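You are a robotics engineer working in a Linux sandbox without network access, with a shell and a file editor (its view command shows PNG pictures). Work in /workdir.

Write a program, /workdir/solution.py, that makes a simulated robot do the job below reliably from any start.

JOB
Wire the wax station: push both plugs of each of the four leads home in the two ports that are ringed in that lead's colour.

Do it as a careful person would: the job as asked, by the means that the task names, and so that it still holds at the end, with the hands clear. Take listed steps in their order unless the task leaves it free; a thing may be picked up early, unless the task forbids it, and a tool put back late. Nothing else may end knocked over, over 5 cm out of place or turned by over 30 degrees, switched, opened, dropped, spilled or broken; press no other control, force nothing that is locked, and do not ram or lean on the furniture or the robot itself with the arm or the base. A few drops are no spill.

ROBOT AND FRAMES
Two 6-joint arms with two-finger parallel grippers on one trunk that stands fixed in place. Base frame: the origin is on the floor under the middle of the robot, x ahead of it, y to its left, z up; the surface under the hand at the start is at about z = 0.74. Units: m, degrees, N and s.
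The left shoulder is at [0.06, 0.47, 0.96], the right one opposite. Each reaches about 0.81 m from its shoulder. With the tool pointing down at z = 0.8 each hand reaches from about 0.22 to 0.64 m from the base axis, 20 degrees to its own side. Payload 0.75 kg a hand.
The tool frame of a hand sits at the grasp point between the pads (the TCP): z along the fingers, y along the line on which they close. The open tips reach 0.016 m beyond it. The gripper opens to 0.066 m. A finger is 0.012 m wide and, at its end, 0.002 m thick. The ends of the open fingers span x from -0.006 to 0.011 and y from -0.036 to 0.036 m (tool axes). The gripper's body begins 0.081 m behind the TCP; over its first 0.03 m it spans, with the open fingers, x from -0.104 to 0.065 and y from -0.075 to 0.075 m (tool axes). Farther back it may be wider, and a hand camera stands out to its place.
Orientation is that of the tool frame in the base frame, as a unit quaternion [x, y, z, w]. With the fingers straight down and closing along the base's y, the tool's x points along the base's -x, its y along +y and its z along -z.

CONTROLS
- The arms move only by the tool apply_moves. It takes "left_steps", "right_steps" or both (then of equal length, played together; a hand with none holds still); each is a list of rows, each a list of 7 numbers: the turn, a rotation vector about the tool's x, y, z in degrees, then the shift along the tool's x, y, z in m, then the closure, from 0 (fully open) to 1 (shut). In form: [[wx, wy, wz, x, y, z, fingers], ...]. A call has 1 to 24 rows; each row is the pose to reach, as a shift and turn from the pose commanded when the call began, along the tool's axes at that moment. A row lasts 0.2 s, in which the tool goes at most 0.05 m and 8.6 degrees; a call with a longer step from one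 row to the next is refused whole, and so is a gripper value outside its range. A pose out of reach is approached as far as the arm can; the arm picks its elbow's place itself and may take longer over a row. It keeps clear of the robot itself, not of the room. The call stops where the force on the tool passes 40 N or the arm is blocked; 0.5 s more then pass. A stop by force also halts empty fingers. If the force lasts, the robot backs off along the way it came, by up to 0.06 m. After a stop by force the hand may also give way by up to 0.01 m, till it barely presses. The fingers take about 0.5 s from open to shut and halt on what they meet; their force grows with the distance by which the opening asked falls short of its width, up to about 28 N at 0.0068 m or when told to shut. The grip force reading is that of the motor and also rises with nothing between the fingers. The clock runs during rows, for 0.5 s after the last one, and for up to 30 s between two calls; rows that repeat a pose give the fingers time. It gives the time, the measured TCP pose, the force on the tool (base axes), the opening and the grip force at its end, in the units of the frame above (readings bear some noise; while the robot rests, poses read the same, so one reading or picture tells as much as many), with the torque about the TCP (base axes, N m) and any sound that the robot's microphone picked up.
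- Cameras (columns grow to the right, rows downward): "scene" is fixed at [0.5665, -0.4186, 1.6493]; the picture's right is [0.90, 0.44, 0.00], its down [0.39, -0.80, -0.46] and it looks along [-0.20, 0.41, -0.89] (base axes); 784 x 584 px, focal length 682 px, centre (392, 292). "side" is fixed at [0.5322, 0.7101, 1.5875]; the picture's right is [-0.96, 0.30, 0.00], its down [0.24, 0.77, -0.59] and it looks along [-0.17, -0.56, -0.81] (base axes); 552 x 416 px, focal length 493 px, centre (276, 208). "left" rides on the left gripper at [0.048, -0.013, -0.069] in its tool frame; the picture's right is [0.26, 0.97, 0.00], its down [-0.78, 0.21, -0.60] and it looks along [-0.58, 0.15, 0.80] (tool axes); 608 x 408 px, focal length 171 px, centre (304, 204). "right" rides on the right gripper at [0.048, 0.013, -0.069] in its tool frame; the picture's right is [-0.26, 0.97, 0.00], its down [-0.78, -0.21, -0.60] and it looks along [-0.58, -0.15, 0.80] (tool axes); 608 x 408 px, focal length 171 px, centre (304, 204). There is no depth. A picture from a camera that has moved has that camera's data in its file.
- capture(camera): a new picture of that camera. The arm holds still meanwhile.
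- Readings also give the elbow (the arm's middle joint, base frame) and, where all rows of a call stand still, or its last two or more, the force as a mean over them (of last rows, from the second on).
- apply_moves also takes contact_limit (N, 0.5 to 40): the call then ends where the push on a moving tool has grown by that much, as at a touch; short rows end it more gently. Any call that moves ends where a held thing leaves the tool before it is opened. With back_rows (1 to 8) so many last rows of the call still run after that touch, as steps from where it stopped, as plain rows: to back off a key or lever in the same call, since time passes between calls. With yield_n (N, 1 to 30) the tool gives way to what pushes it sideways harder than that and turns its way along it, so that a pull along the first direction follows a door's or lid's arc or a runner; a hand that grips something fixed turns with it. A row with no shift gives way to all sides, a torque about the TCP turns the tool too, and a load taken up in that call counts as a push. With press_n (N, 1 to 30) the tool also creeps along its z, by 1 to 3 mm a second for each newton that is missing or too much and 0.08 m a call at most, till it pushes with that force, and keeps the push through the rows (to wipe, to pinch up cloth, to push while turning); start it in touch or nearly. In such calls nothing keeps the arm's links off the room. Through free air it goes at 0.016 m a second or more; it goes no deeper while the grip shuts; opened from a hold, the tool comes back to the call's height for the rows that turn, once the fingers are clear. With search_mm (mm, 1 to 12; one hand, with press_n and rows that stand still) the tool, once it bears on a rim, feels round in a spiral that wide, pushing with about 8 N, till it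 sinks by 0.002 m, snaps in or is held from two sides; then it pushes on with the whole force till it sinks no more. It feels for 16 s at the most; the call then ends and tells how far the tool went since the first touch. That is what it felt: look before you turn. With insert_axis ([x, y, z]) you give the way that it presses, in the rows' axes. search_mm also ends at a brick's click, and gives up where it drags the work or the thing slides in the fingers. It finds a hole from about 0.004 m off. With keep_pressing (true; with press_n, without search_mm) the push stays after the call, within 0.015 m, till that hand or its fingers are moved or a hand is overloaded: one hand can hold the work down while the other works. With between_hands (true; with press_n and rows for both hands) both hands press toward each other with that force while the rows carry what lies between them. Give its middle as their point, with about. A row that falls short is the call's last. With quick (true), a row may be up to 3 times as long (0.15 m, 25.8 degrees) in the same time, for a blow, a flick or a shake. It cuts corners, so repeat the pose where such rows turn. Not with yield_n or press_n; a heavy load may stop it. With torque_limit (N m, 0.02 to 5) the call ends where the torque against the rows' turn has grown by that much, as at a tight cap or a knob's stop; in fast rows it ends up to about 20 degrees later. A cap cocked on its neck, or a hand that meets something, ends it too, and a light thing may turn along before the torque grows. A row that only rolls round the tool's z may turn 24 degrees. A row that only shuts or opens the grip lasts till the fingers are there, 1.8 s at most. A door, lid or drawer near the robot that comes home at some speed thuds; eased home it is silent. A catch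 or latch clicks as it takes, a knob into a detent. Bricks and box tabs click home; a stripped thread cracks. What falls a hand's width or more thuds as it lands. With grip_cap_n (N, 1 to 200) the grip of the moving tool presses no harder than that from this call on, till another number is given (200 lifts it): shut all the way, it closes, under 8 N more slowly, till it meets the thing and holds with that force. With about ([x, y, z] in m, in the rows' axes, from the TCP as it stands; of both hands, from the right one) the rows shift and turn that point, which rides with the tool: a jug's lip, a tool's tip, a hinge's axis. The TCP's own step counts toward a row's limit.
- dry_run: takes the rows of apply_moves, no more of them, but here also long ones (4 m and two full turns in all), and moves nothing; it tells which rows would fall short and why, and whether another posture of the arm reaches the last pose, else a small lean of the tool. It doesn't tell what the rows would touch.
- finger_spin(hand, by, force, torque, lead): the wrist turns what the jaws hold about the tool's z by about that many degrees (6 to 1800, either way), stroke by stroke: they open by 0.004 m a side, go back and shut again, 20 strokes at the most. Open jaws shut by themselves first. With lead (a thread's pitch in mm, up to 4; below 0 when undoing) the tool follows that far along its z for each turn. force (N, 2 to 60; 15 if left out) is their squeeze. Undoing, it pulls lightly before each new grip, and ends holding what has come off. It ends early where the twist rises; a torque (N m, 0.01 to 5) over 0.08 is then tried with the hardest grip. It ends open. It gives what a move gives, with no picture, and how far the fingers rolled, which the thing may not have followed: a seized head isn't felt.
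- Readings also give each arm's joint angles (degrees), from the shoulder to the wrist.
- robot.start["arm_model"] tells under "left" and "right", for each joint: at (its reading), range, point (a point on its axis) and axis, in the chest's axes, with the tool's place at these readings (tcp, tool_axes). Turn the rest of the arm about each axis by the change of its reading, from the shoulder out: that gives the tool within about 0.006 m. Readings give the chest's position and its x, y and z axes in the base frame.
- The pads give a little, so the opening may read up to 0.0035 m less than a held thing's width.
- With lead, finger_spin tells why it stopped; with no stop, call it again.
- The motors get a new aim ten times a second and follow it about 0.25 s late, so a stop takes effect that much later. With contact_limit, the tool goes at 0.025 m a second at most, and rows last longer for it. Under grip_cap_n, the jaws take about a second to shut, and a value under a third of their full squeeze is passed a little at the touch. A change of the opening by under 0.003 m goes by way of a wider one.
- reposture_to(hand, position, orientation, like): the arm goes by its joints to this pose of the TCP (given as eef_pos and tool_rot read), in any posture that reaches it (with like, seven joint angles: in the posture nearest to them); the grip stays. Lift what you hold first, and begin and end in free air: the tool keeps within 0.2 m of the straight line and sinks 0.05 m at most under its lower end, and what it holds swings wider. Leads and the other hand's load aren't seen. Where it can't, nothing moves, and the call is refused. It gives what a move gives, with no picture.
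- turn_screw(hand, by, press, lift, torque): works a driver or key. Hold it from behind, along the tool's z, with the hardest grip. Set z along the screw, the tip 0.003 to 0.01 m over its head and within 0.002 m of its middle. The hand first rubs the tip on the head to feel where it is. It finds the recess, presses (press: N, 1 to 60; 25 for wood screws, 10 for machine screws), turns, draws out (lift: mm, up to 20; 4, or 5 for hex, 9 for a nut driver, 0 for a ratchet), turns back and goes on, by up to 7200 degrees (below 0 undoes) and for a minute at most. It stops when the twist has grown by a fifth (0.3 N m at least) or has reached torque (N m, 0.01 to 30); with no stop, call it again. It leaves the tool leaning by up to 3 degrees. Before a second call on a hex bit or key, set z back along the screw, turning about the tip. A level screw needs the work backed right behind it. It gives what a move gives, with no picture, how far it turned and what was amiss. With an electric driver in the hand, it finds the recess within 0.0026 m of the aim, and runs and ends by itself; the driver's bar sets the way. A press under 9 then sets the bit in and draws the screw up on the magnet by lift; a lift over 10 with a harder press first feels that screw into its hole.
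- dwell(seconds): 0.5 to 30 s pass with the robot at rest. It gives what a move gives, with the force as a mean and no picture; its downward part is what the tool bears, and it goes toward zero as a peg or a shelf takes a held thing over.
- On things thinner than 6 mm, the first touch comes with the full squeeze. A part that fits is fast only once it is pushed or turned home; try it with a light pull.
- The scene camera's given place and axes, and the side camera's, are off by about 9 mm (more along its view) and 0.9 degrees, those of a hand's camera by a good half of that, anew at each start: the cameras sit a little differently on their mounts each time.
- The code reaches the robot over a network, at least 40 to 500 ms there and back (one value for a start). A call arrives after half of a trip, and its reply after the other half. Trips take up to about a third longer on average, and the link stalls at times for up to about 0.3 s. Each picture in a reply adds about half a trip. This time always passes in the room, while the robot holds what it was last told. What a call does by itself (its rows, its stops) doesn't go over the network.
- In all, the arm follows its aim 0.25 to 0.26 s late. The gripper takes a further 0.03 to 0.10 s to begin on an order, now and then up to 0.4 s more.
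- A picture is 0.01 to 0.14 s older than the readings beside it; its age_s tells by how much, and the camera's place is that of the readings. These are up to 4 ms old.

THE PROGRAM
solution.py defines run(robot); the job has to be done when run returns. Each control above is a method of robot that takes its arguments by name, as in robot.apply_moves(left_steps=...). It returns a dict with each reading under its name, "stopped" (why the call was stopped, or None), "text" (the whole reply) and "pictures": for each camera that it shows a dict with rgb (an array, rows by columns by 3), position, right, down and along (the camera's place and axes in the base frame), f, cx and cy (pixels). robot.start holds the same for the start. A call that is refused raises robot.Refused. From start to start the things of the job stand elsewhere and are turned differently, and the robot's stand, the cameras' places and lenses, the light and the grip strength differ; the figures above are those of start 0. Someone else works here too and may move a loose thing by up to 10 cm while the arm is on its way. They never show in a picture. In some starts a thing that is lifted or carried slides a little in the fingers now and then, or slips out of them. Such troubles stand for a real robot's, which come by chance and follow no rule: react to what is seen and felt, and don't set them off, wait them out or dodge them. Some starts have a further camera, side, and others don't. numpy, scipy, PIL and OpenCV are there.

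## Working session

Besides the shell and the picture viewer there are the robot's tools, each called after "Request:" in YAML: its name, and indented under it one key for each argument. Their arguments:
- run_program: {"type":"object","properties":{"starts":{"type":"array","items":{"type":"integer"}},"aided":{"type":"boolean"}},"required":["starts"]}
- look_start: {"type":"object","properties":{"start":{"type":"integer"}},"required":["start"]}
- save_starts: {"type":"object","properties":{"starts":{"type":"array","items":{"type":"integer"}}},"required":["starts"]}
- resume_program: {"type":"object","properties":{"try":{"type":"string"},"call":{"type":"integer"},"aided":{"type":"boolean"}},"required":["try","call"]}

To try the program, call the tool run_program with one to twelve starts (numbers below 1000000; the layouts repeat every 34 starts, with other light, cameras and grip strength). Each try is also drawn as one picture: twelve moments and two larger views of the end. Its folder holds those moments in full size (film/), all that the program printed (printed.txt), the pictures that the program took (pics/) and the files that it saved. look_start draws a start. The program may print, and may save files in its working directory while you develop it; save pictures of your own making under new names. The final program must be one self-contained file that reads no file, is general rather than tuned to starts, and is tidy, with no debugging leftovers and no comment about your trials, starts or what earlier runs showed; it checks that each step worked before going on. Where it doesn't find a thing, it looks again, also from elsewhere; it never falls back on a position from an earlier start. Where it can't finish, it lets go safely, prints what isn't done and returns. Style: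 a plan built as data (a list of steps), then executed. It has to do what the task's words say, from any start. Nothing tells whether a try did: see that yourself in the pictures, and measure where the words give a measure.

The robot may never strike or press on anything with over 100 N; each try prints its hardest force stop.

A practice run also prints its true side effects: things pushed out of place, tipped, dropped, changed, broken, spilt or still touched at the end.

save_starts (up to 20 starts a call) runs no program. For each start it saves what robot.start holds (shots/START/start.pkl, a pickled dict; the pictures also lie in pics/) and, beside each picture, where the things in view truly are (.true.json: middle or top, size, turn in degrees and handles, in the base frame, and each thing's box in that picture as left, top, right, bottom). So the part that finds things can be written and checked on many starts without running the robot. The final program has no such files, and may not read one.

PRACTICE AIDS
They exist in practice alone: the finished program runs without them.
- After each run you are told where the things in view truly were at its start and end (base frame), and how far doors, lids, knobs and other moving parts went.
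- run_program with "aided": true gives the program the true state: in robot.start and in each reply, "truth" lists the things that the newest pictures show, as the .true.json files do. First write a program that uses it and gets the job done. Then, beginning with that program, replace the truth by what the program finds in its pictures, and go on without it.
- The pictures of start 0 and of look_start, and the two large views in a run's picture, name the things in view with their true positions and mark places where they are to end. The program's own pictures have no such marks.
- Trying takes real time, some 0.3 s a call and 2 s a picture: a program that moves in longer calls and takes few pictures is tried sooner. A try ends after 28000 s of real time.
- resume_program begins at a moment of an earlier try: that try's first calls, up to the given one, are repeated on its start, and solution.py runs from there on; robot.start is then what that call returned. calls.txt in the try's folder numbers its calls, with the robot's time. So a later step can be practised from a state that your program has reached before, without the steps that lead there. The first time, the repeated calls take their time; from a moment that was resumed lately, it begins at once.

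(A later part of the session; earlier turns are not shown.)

View /workdir/dev/m1.png

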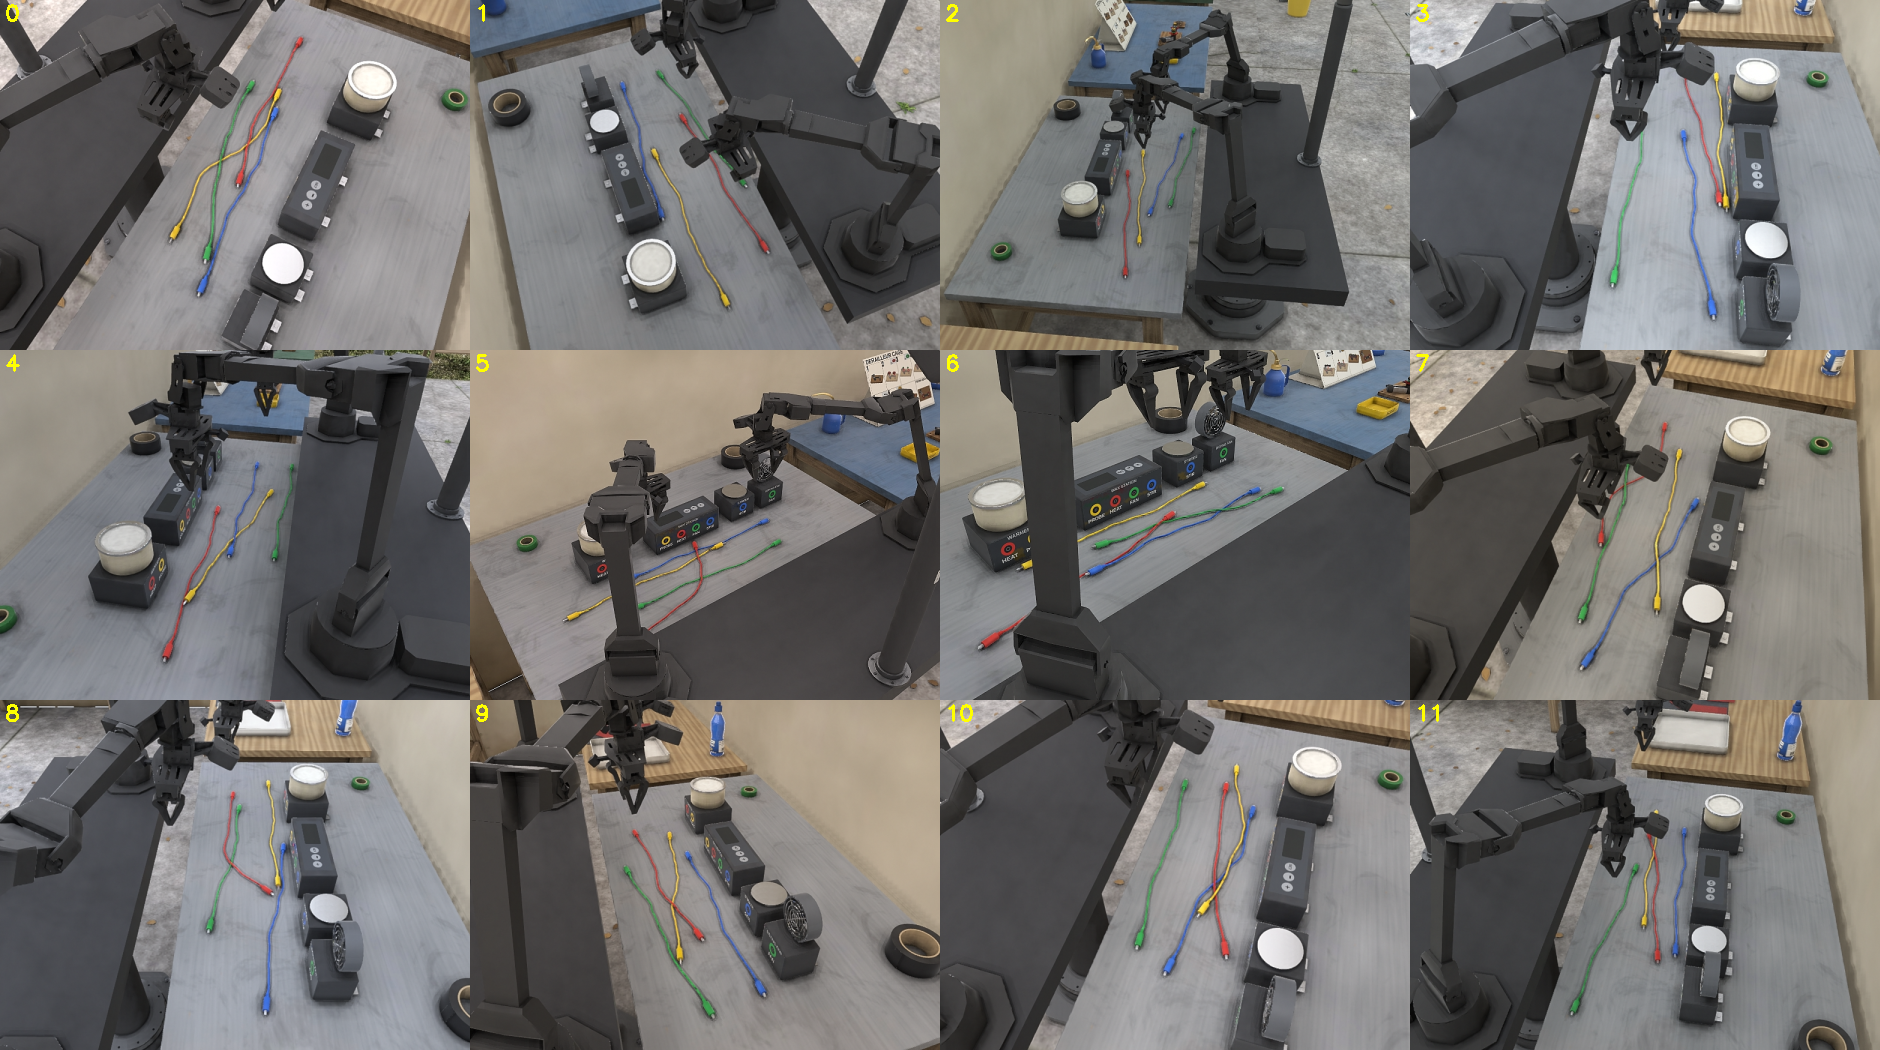

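View /workdir/dev/m2.png

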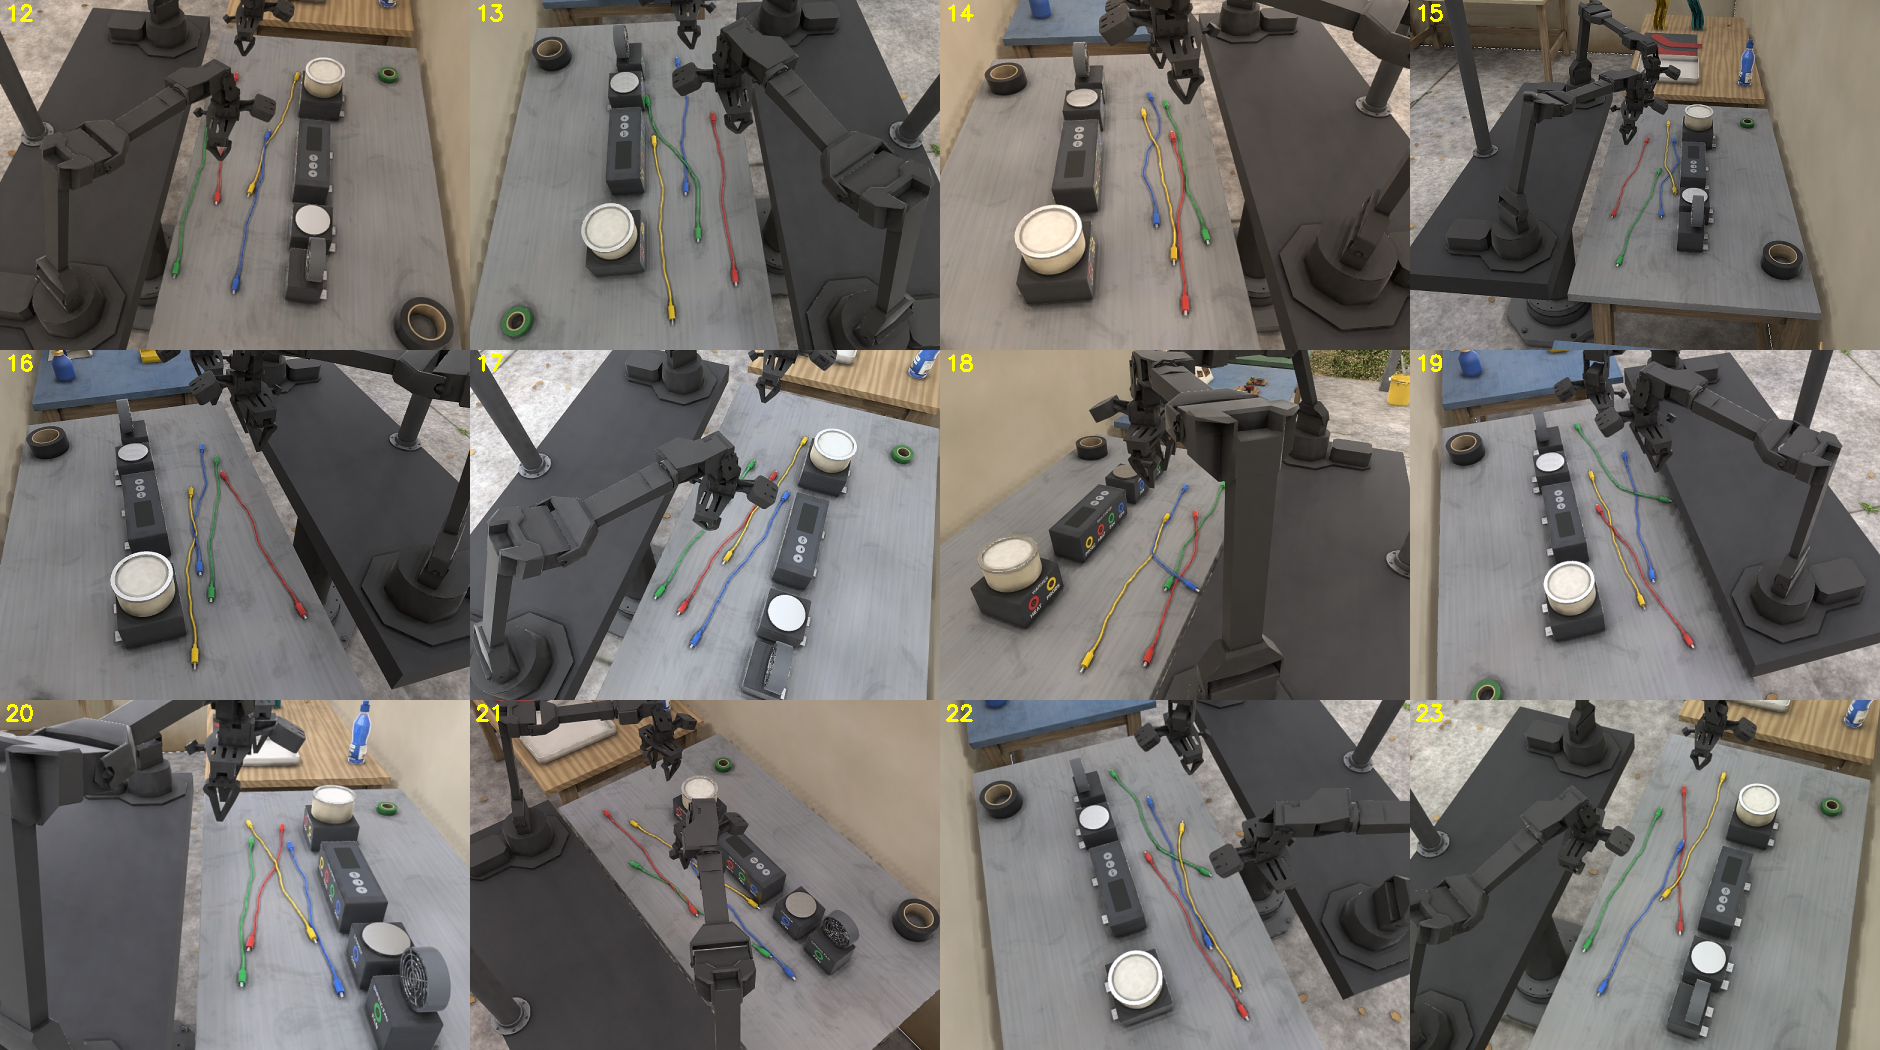

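```bash
cd /workdir; python3 -c "
import json,glob
names=set()
for s in range(34):
    T={}
    for f in glob.glob(f'shots/{s}/pics/*.true.json'):
        for t in json.load(open(f))['things']:
            names.add(t['name'])
            T[(t['name'],tuple(t.get('centre',[])))]=t
    print(s, ' '.join('%s(%.2f,%.2f,%d)'%(k[0][0],k[1][0],k[1][1],t['yaw']) for k,t in sorted(T.items()) if 'plug' in k[0]))
    if s==6:
        for k,t in T.items():
            if 'plug' not in k[0] and 'lead' not in k[0]: print(t)
print(names)
"
python3 -c "
import pickle,cv2
d=pickle.load(open('shots/6/start.pkl','rb'))
im=d['pictures']['scene']['rgb'][:,:,::-1]
cv2.imwrite('dev/a.png',cv2.resize(im[60:520,0:660],None,fx=2.5,fy=2.5,interpolation=cv2.INTER_CUBIC))
"
```

```text
0 b(0.38,0.22,-178) b(0.42,-0.27,7) g(0.28,0.27,-179) g(0.40,-0.20,14) r(0.34,0.48,180) r(0.38,-0.00,12) y(0.31,-0.20,155) y(0.36,0.28,8)
1 b(0.46,-0.35,-3) b(0.50,0.14,173) g(0.24,0.13,-170) g(0.33,-0.35,11) r(0.27,0.34,-174) r(0.32,-0.15,7) y(0.42,0.44,3) y(0.45,-0.06,-178)
2 b(0.29,-0.24,-7) b(0.35,0.24,170) g(0.24,-0.29,-5) g(0.29,0.20,173) r(0.39,0.52,-171) r(0.47,0.04,10) y(0.37,0.39,8) y(0.43,-0.10,-174)
3 b(0.44,0.09,-173) b(0.51,-0.39,9) g(0.31,-0.34,-2) g(0.32,0.15,177) r(0.43,0.37,-175) r(0.53,-0.12,6) y(0.53,0.37,2) y(0.55,-0.13,-178)
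4 b(0.32,0.17,-167) b(0.32,-0.32,1) g(0.20,-0.33,0) g(0.21,0.16,178) r(0.38,0.48,-179) r(0.40,-0.01,3) y(0.26,-0.14,165) y(0.38,0.34,-13)
5 b(0.44,-0.21,-1) b(0.47,0.28,174) g(0.34,-0.17,3) g(0.35,0.32,178) r(0.25,0.44,-171) r(0.47,0.05,54) y(0.42,0.48,1) y(0.43,-0.01,-180)
6 b(0.36,-0.26,-7) b(0.38,0.23,0) g(0.32,-0.30,170) g(0.44,0.17,-13) r(0.34,0.47,-172) r(0.42,-0.01,5) y(0.47,-0.17,178) y(0.48,0.33,-1)
7 b(0.36,-0.32,-13) b(0.48,0.15,164) g(0.26,0.26,8) g(0.31,-0.23,-177) r(0.28,-0.03,-166) r(0.32,0.43,19) y(0.40,0.33,-176) y(0.46,-0.16,13)
8 b(0.46,-0.26,-8) b(0.54,0.23,169) g(0.34,-0.06,-8) g(0.41,0.42,172) r(0.39,0.50,174) r(0.48,0.06,45) y(0.51,0.09,179) y(0.52,0.58,0)
9 b(0.45,0.14,179) b(0.46,-0.35,2) g(0.27,0.12,-171) g(0.35,-0.37,10) r(0.32,0.31,-172) r(0.39,-0.18,11) y(0.33,-0.22,169) y(0.43,0.26,-11)
10 b(0.36,-0.23,-6) b(0.45,0.25,173) g(0.25,0.30,-176) g(0.29,-0.19,5) r(0.36,0.32,-175) r(0.46,-0.16,20) y(0.38,0.40,9) y(0.40,-0.08,-180)
11 b(0.46,0.34,-180) b(0.48,-0.15,4) g(0.27,-0.36,-6) g(0.33,0.13,173) r(0.35,0.30,10) r(0.44,-0.18,-171) y(0.35,0.42,6) y(0.39,-0.08,-177)
12 b(0.39,-0.33,175) b(0.42,0.16,-13) g(0.24,0.18,180) g(0.24,-0.31,1) r(0.29,0.41,-179) r(0.31,-0.08,2) y(0.40,-0.05,168) y(0.50,0.44,-11)
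13 b(0.40,0.06,177) b(0.40,-0.42,5) g(0.37,0.20,-4) g(0.50,-0.26,-170) r(0.29,0.32,-180) r(0.30,-0.17,2) y(0.45,0.39,5) y(0.48,-0.10,-177)
14 b(0.37,-0.22,-171) b(0.38,0.26,5) g(0.27,0.31,-174) g(0.33,-0.18,7) r(0.32,-0.03,4) r(0.34,0.46,176) y(0.35,0.35,175) y(0.40,-0.14,6)
15 b(0.45,-0.18,3) b(0.48,0.30,-176) g(0.34,-0.41,-10) g(0.43,0.07,169) r(0.29,-0.20,-8) r(0.37,0.29,171) y(0.45,0.44,1) y(0.49,-0.05,-172)
16 b(0.35,-0.25,-13) b(0.45,0.23,175) g(0.32,-0.17,-14) g(0.44,0.30,165) r(0.26,0.40,-175) r(0.31,-0.09,6) y(0.42,-0.05,169) y(0.50,0.44,-11)
17 b(0.38,-0.28,-11) b(0.48,0.20,165) g(0.25,-0.20,-12) g(0.36,0.28,167) r(0.32,-0.22,-13) r(0.43,0.26,166) y(0.38,-0.05,167) y(0.49,0.44,-12)
18 b(0.23,0.15,44) b(0.40,-0.26,-177) g(0.28,0.16,2) g(0.29,-0.33,180) r(0.25,0.35,-175) r(0.32,-0.13,9) y(0.35,0.41,6) y(0.39,-0.09,-161)
19 b(0.27,-0.23,1) b(0.31,0.26,167) g(0.20,0.00,57) g(0.39,-0.42,-169) r(0.28,0.47,-167) r(0.40,-0.01,1) y(0.36,0.33,5) y(0.39,-0.16,-178)
20 b(0.46,0.28,-179) b(0.47,-0.21,2) g(0.30,-0.18,-6) g(0.35,0.30,173) r(0.32,-0.10,-15) r(0.45,0.38,171) y(0.35,0.41,13) y(0.45,-0.08,-171)
21 b(0.43,-0.28,-1) b(0.45,0.21,164) g(0.29,0.28,-161) g(0.41,-0.20,15) r(0.33,0.52,1) r(0.34,0.03,176) y(0.38,0.43,14) y(0.49,-0.06,-172)
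22 b(0.42,0.36,-179) b(0.43,-0.13,-1) g(0.35,0.16,39) g(0.51,-0.29,-163) r(0.41,0.55,-170) r(0.49,0.06,11) y(0.36,-0.01,154) y(0.39,0.48,0)
23 b(0.38,-0.20,-6) b(0.44,0.28,169) g(0.29,-0.11,-4) g(0.34,0.38,175) r(0.39,0.50,-168) r(0.51,0.02,18) y(0.45,0.11,172) y(0.49,0.60,-1)
24 b(0.46,0.18,179) b(0.47,-0.31,3) g(0.26,0.13,-173) g(0.33,-0.35,9) r(0.37,-0.00,4) r(0.40,0.49,172) y(0.22,-0.12,-30) y(0.40,0.34,169)
25 b(0.34,0.21,-173) b(0.41,-0.28,10) g(0.32,0.10,-175) g(0.37,-0.39,6) r(0.38,0.27,-170) r(0.47,-0.21,11) y(0.45,0.01,175) y(0.49,0.50,-4)
26 b(0.37,0.20,-175) b(0.46,-0.28,8) g(0.24,-0.35,-4) g(0.28,0.14,175) r(0.35,0.29,-175) r(0.43,-0.20,10) y(0.37,0.39,-174) y(0.44,-0.10,2)
27 b(0.36,0.20,175) b(0.41,-0.29,10) g(0.27,-0.31,0) g(0.28,0.18,179) r(0.28,-0.13,-7) r(0.34,0.35,172) y(0.42,0.34,-2) y(0.47,-0.14,-154)
28 b(0.34,0.18,-177) b(0.39,-0.31,7) g(0.28,0.17,-177) g(0.31,-0.32,4) r(0.33,0.41,-167) r(0.45,-0.07,14) y(0.45,0.42,6) y(0.49,-0.08,-176)
29 b(0.33,0.20,1) b(0.39,-0.29,-176) g(0.26,0.14,-180) g(0.26,-0.35,2) r(0.35,0.36,-178) r(0.46,-0.08,51) y(0.47,0.48,4) y(0.50,-0.01,-177)
30 b(0.34,0.17,-180) b(0.40,-0.32,12) g(0.25,-0.34,-3) g(0.28,0.14,176) r(0.46,-0.18,26) r(0.46,0.29,170) y(0.49,-0.00,179) y(0.50,0.49,0)
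31 b(0.38,-0.48,-13) b(0.50,-0.01,163) g(0.25,0.21,180) g(0.25,-0.28,1) r(0.31,-0.10,-7) r(0.38,0.38,172) y(0.38,-0.26,168) y(0.48,0.23,-11)
32 b(0.47,0.07,-178) b(0.51,-0.42,6) g(0.24,-0.20,0) g(0.25,0.29,178) r(0.28,-0.07,-3) r(0.30,0.42,176) y(0.40,-0.16,170) y(0.48,0.33,-9)
33 b(0.39,-0.46,-2) b(0.43,0.03,166) g(0.29,-0.02,-180) g(0.30,-0.51,1) r(0.26,-0.23,-2) r(0.28,0.26,177) y(0.38,0.33,-174) y(0.44,-0.17,6)
{'green plug', 'blue lead', 'red lead', 'yellow lead', 'red plug', 'yellow plug', 'green lead', 'blue plug'}
```

View /workdir/dev/a.png

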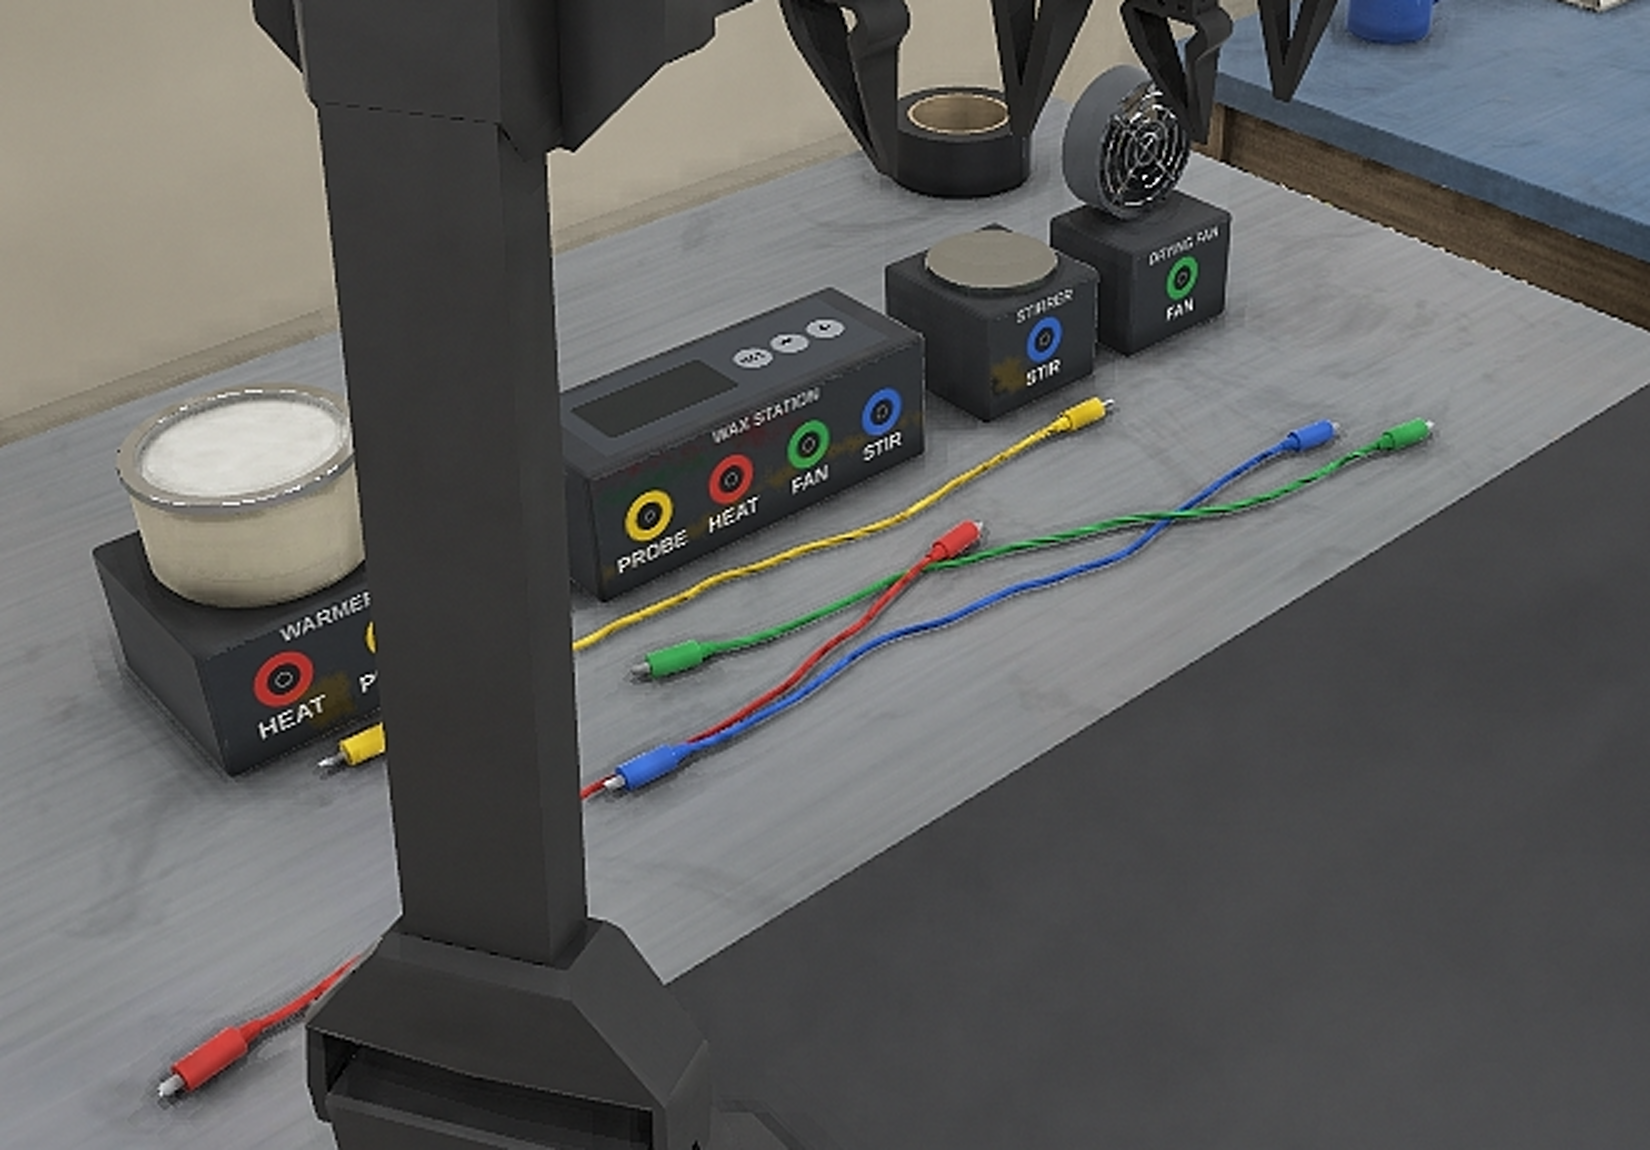

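```bash
cd /workdir; cat > solution.py <<'E'
import numpy as np, pickle, time, os
from scipy.spatial.transform import Rotation as Rot

def orient(yaw, tilt):
    R0=np.diag([-1.,1,-1])
    return Rot.from_euler('z',yaw,degrees=True).as_matrix()@Rot.from_euler('y',-tilt,degrees=True).as_matrix()@R0

def run(robot):
    log=[robot.start]
    st=robot.start
    cmd={h:(np.array(st[h+'_eef_pos']),Rot.from_quat(st[h+'_tool_rot']).as_matrix()) for h in ('left','right')}
    def go(h,p,R,g=0):
        p0,R0=cmd[h]
        d=R0.T@(np.array(p)-p0); w=Rot.from_matrix(R0.T@R).as_rotvec(degrees=True)
        n=int(max(1,np.ceil(np.linalg.norm(d)/0.03),np.ceil(np.linalg.norm(w)/6)))
        rows=[[*(w*k/n),*(d*k/n),g] for k in range(1,n+1)]
        t=time.time()
        r=robot.apply_moves(**{h+'_steps':[[float(x) for x in q] for q in rows]})
        cmd[h]=(np.array(p),R)
        Rm=Rot.from_quat(r[h+'_tool_rot']).as_matrix()
        print(h,n,'err',np.round((np.array(r[h+'_eef_pos'])-p)*1000,1),np.round(Rot.from_matrix(Rm@R.T).as_rotvec(degrees=True),1),r['stopped'],list(r['pictures']),'F',r[h+'_force'],r[h+'_joint angles'],round(time.time()-t,2))
        log.append(r)
        return r
    def cap(c):
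        r=robot.capture(camera=c); log.append(r); return r
    print(os.getcwd(), os.listdir('.'))
    r=go('right',[0.36,-0.1,0.92],orient(0,0)); print(r['text']); print(r.keys())
    r=cap('right'); print(r['text']); print(r.keys())
    go('right',[0.38,-0.1,0.85],orient(0,30)); cap('right')
    go('right',[0.40,-0.0,0.80],orient(0,30)); cap('right')
    go('right',[0.40,-0.15,0.80],orient(0,30)); cap('right');cap('scene');cap('side')
    go('right',[0.40,-0.28,0.80],orient(0,30)); cap('right')
    go('right',[0.36,-0.2,0.82],orient(-70,30)); cap('right')
    go('left',[0.38,0.3,0.85],orient(0,30)); cap('left')
    go('left',[0.42,0.35,0.80],orient(0,30)); cap('left')
    go('left',[0.42,0.15,0.80],orient(0,30)); cap('left')
    go('left',[0.336,0.46,0.80],orient(90,30)); cap('left');cap('scene');cap('side')
    r=robot.dry_run(left_steps=[[0,0,0,0,0,0.5,0]]); print(r)
    pickle.dump(log,open('log.pkl','wb'))
E
```

```text
(no output)
```

Request:
run_program:
  starts: [0]
  aided: true

```text
start 0: the program ran to its end; ended at 21 s after 25 calls; force stops 0; side effects: none; picture: runs/003_start0/film.png
truly, at the start (base frame, m): green lead middle [0.321, 0.029, 0.744]; green plug middle [0.278, 0.269, 0.746], turned -179.0 degrees; green plug middle [0.398, -0.204, 0.746], turned 14.0 degrees; red lead middle [0.345, 0.239, 0.744]; red plug middle [0.336, 0.484, 0.746], turned 180.0 degrees; red plug middle [0.38, -0.003, 0.746], turned 12.0 degrees; blue lead middle [0.399, -0.028, 0.742]; blue plug middle [0.376, 0.216, 0.746], turned -178.0 degrees; blue plug middle [0.423, -0.273, 0.746], turned 7.0 degrees; yellow lead middle [0.328, 0.042, 0.742]; yellow plug middle [0.357, 0.281, 0.746], turned 8.0 degrees; yellow plug middle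 [0.308, -0.197, 0.746], turned 155.0 degrees
truly, at the end (base frame, m): green lead middle [0.321, 0.029, 0.744]; green plug middle [0.278, 0.269, 0.746], turned -179.0 degrees; green plug middle [0.398, -0.204, 0.746], turned 14.0 degrees; red lead middle [0.345, 0.239, 0.744]; red plug middle [0.336, 0.484, 0.746], turned 180.0 degrees; red plug middle [0.38, -0.003, 0.746], turned 12.0 degrees; blue lead middle [0.399, -0.028, 0.742]; blue plug middle [0.376, 0.216, 0.746], turned -178.0 degrees; blue plug middle [0.423, -0.273, 0.746], turned 7.0 degrees; yellow lead middle [0.328, 0.042, 0.742]; yellow plug middle [0.357, 0.281, 0.746], turned 8.0 degrees; yellow plug middle [0.308, -0.197, 0.746], turned 155.0 degrees
t 7 err [-0.1  2.5  2.9] [ 0.  -0.1  0.4] None [] F [-3.9, 3.9, 0.8] [50.8, 29.9, 0.0, 105.8, -45.8, 33.0, 87.7] 1.2
left 15 err [ 1.4 -5.6 -2. ] [-0.2  0.1 -0.6] None [] F [4.8, -2.7, -3.7] [22.5, 17.2, 0.0, 131.9, -37.2, 49.5, 141.0] 2.04
{'stopped': None, 'text': 'left hand would fall short: row 1 (row 1: joint 6 at its end (1 is at the shoulder); short by 0.301 m and 0.0 degrees; no clear posture reaches the last pose from here)', 'left hand would fall short': 'row 1 (row 1: joint 6 at its end (1 is at the shoulder); short by 0.301 m and 0.0 degrees; no clear posture reaches the last pose from here)', 'truth': [{'name': 'green lead', 'centre': [0.321, 0.029, 0.744], 'corners': [[0.279, 0.248, 0.746], [0.393, -0.183, 0.746], [0.393, -0.183, 0.746], [0.279, 0.248, 0.746]], 'top_z': 0.746}, {'name': 'green plug', 'centre': [0.278, 0.269, 0.746], 'size': [0.013, 0.013, 0.048], 'yaw': -179.0, 'tilt': 90, 'foot_top_z': [0.738, 0.755]}, {'name': 'green plug', 'centre': [0.398, -0.204, 0.746], 'size': [0.013, 0.013, 0.048], 'yaw': 14.0, 'tilt': 90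, 'foot_top_z': [0.738, 0.755]}, {'name': 'red lead', 'centre': [0.345, 0.239, 0.744], 'corners': [[0.336, 0.463, 0.746], [0.376, 0.018, 0.746], [0.376, 0.018, 0.746], [0.336, 0.463, 0.746]], 'top_z': 0.746}, {'name': 'red plug', 'centre': [0.336, 0.484, 0.746], 'size': [0.013, 0.013, 0.048], 'yaw': 180.0, 'tilt': 90, 'foot_top_z': [0.739, 0.754]}, {'name': 'red plug', 'centre': [0.38, -0.003, 0.746], 'size': [0.013, 0.013, 0.048], 'yaw': 12.0, 'tilt': 90, 'foot_top_z': [0.739, 0.754]}, {'name': 'blue lead', 'centre': [0.399, -0.028, 0.742], 'corners': [[0.378, 0.195, 0.746], [0.421, -0.251, 0.746], [0.421, -0.251, 0.746], [0.378, 0.195, 0.746]], 'top_z': 0.746}, {'name': 'blue plug', 'centre': [0.376, 0.216, 0.746], 'size': [0.013, 0.013, 0.048], 'yaw': -178.0, 'tilt': 90, 'foot_top_z': [0.74, 0.753]}, {'name': 'blue plug', 'centre': [0.423, -0.273, 0.746], 'size': [0.013, 0.013, 0.048], 'yaw': 7.0, 'tilt': 90, 'foot_top_z': [0.74, 0.753]}, {'name': 'yellow lead', 'centre': [0.328, 0.042, 0.742], 'corners': [[0.307, -0.173, 0.746], [0.307, -0.173, 0.746], [0.359, 0.257, 0.746], [0.359, 0.257, 0.746]], 'top_z': 0.746}, {'name': 'yellow plug', 'centre': [0.357, 0.281, 0.746], 'size': [0.013, 0.013, 0.052], 'yaw': 8.0, 'tilt': 90, 'foot_top_z': [0.74, 0.753]}, {'name': 'yellow plug', 'centre': [0.308, -0.197, 0.746], 'size': [0.013, 0.013, 0.052], 'yaw': 155.0, 'tilt': 90, 'foot_top_z': [0.74, 0.753]}], 'pictures': {}}
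```

```bash
cd /workdir; ls runs/003_start0 runs/003_start0/pics | head -60; cut -c1-260 runs/003_start0/printed.txt; cat runs/003_start0/calls.txt | cut -c1-150 | head -8
```

```text
runs/003_start0:
calls.txt
film
film.png
log.pkl
pics
printed.txt
solution.py

runs/003_start0/pics:
000_left.json
000_left.png
000_right.json
000_right.png
000_scene.json
000_scene.png
000_side.json
000_side.png
002_right.json
002_right.png
004_right.json
004_right.png
006_right.json
006_right.png
009_right.json
009_right.png
010_scene.json
010_scene.png
011_side.json
011_side.png
013_right.json
013_right.png
015_right.json
015_right.png
018_left.json
018_left.png
020_left.json
020_left.png
022_left.json
022_left.png
025_left.json
025_left.png
026_scene.json
026_scene.png
027_side.json
027_side.png
/workdir/runs/003_start0 ['.link', 'solution.py', 'printed.txt', 'pics']
right 6 err [-1.5  2.9  5.9] [ 0.6 -0.3  0.1] None [] F [0.3, 0.8, 2.0] [51.3, 26.1, 0.0, 78.9, 0.1, 74.3, 51.1] 1.38
t: 1.8
left_eef_pos: [0.3413, 0.2423, 1.0925]
left_tool_rot: [0.001, 1.0, 0.006, -0.008]
left_force: [-0.2, 0.3, 0.1]
left_torque: [-0.04, -0.01, -0.01]
left_finger_gap: 0.0662
left_gripper_force: 0.0
left_joint angles: [39.0, 1.6, 0.0, 81.9, 0.0, 97.7, 38.9]
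left_elbow: [0.1166, 0.4292, 1.2605]
right_eef_pos: [0.3585, -0.0971, 0.9259]
right_tool_rot: [-0.001, 1.0, 0.005, 0.003]
right_force: [0.3, 0.8, 2.0]
right_torque: [-0.04, 0.04, -0.02]
right_finger_gap: 0.066
right_gripper_force: 0.0
right_joint angles: [51.3, 26.1, 0.0, 78.9, 0.1, 74.3, 51.1]
right_elbow: [0.1771, -0.3242, 1.2026]
right joints allow a turn about the tool's z of: [120.0, -220.0]
chest position: [-0.0002, 0.0001, 0.9602]
chest axes: [[1.0, 0.0, 0.0], [0.0, 1.0, 0.0], [0.0, 0.0, 1.0]]
dict_keys(['stopped', 'text', 't', 'left_eef_pos', 'left_tool_rot', 'left_force', 'left_torque', 'left_finger_gap', 'left_gripper_force', 'left_joint angles', 'left_elbow', 'right_eef_pos', 'right_tool_rot', 'right_force', 'right_torque', 'right_finger_gap', '
taken
dict_keys(['stopped', 'text', 'taken', 'truth', 'pictures'])
right 5 err [2.5 1.9 7. ] [ 1.1  0.2 -0.5] None [] F [2.2, 1.0, 1.7] [58.9, 26.3, 0.0, 98.8, -37.0, 44.2, 84.2] 0.96
right 4 err [ 1.2 -3.  -0.4] [-0.1  0.3 -0.4] None [] F [-4.3, -7.3, 1.9] [62.6, 48.1, 0.0, 70.3, -33.9, 52.4, 81.8] 1.2
right 5 err [ 1.8  3.6 -4.6] [-0.3  0.6  0.2] None [] F [3.7, 4.6, -3.0] [53.0, 30.1, 0.0, 107.1, -46.1, 33.0, 90.0] 1.19
right 5 err [ 1.1  6.6 -2. ] [0.3 0.6 0.2] None [] F [3.5, 3.9, -3.9] [38.8, 18.5, 0.0, 129.3, -65.4, 19.5, 99.0] 0.98
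right 12 err [ 0.2 -2.1  2.4] [0.3 0.1 0.1] None [] F [-4.0, -5.8, 0.7] [53.6, 32.7, 0.0, 95.2, -25.8, 71.5, 135.9] 1.65
left 9 err [ 2.4 -4.9  6.5] [-0.6 -0.4  0.2] None [] F [1.8, -1.2, 1.4] [38.1, 4.6, 0.0, 134.1, -49.0, 24.0, 80.9] 1.53
left 3 err [-1.8 -0.9  1.9] [-0.3  0.1  0.3] None [] F [-3.7, 2.3, 2.8] [25.0, 15.0, 0.0, 134.9, -77.9, 12.3, 99.9] 0.76
left 7 err [-0.1  2.5  2.9] [ 0.  -0.1  0.4] None [] F [-3.9, 3.9, 0.8] [50.8, 29.9, 0.0, 105.8, -45.8, 33.0, 87.7] 1.2
left 15 err [ 1.4 -5.6 -2. ] [-0.2  0.1 -0.6] None [] F [4.8, -2.7, -3.7] [22.5, 17.2, 0.0, 131.9, -37.2, 49.5, 141.0] 2.04
{'stopped': None, 'text': 'left hand would fall short: row 1 (row 1: joint 6 at its end (1 is at the shoulder); short by 0.301 m and 0.0 degrees; no clear posture reaches the last pose from here)', 'left hand would fall short': 'row 1 (row 1: joint 6 at its en
1 1.8 s apply_moves
2 1.8 s capture
3 3.4 s apply_moves
4 3.5 s capture
5 4.9 s apply_moves
6 4.9 s capture
7 6.5 s apply_moves
8 6.6 s capture
```

```bash
cd /workdir; cat > dev/grid.py <<'E'
import sys,cv2,numpy as np,os
out=sys.argv[1]; sc=float(sys.argv[2]); nc=int(sys.argv[3])
ims=[]
for f in sys.argv[4:]:
    im=cv2.imread(f)
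    if im.shape[:2]==(408,608) : im=im[::-1,::-1].copy()
    else: im=cv2.resize(im,(608,408))
    im=cv2.resize(im,None,fx=sc,fy=sc,interpolation=cv2.INTER_CUBIC if sc>1 else cv2.INTER_AREA)
    cv2.putText(im,os.path.basename(f)[:-4],(5,20),0,0.7,(0,255,255),2)
    ims.append(im)
while len(ims)%nc: ims.append(ims[0]*0)
cv2.imwrite(out,np.vstack([np.hstack(ims[i:i+nc]) for i in range(0,len(ims),nc)]))
E
cd runs/003_start0/pics; python3 ../../../dev/grid.py ../../../dev/a.png 1 3 002_right.png 004_right.png 006_right.png 009_right.png 013_right.png 015_right.png 020_left.png 022_left.png 025_left.png
```

```text
(no output)
```

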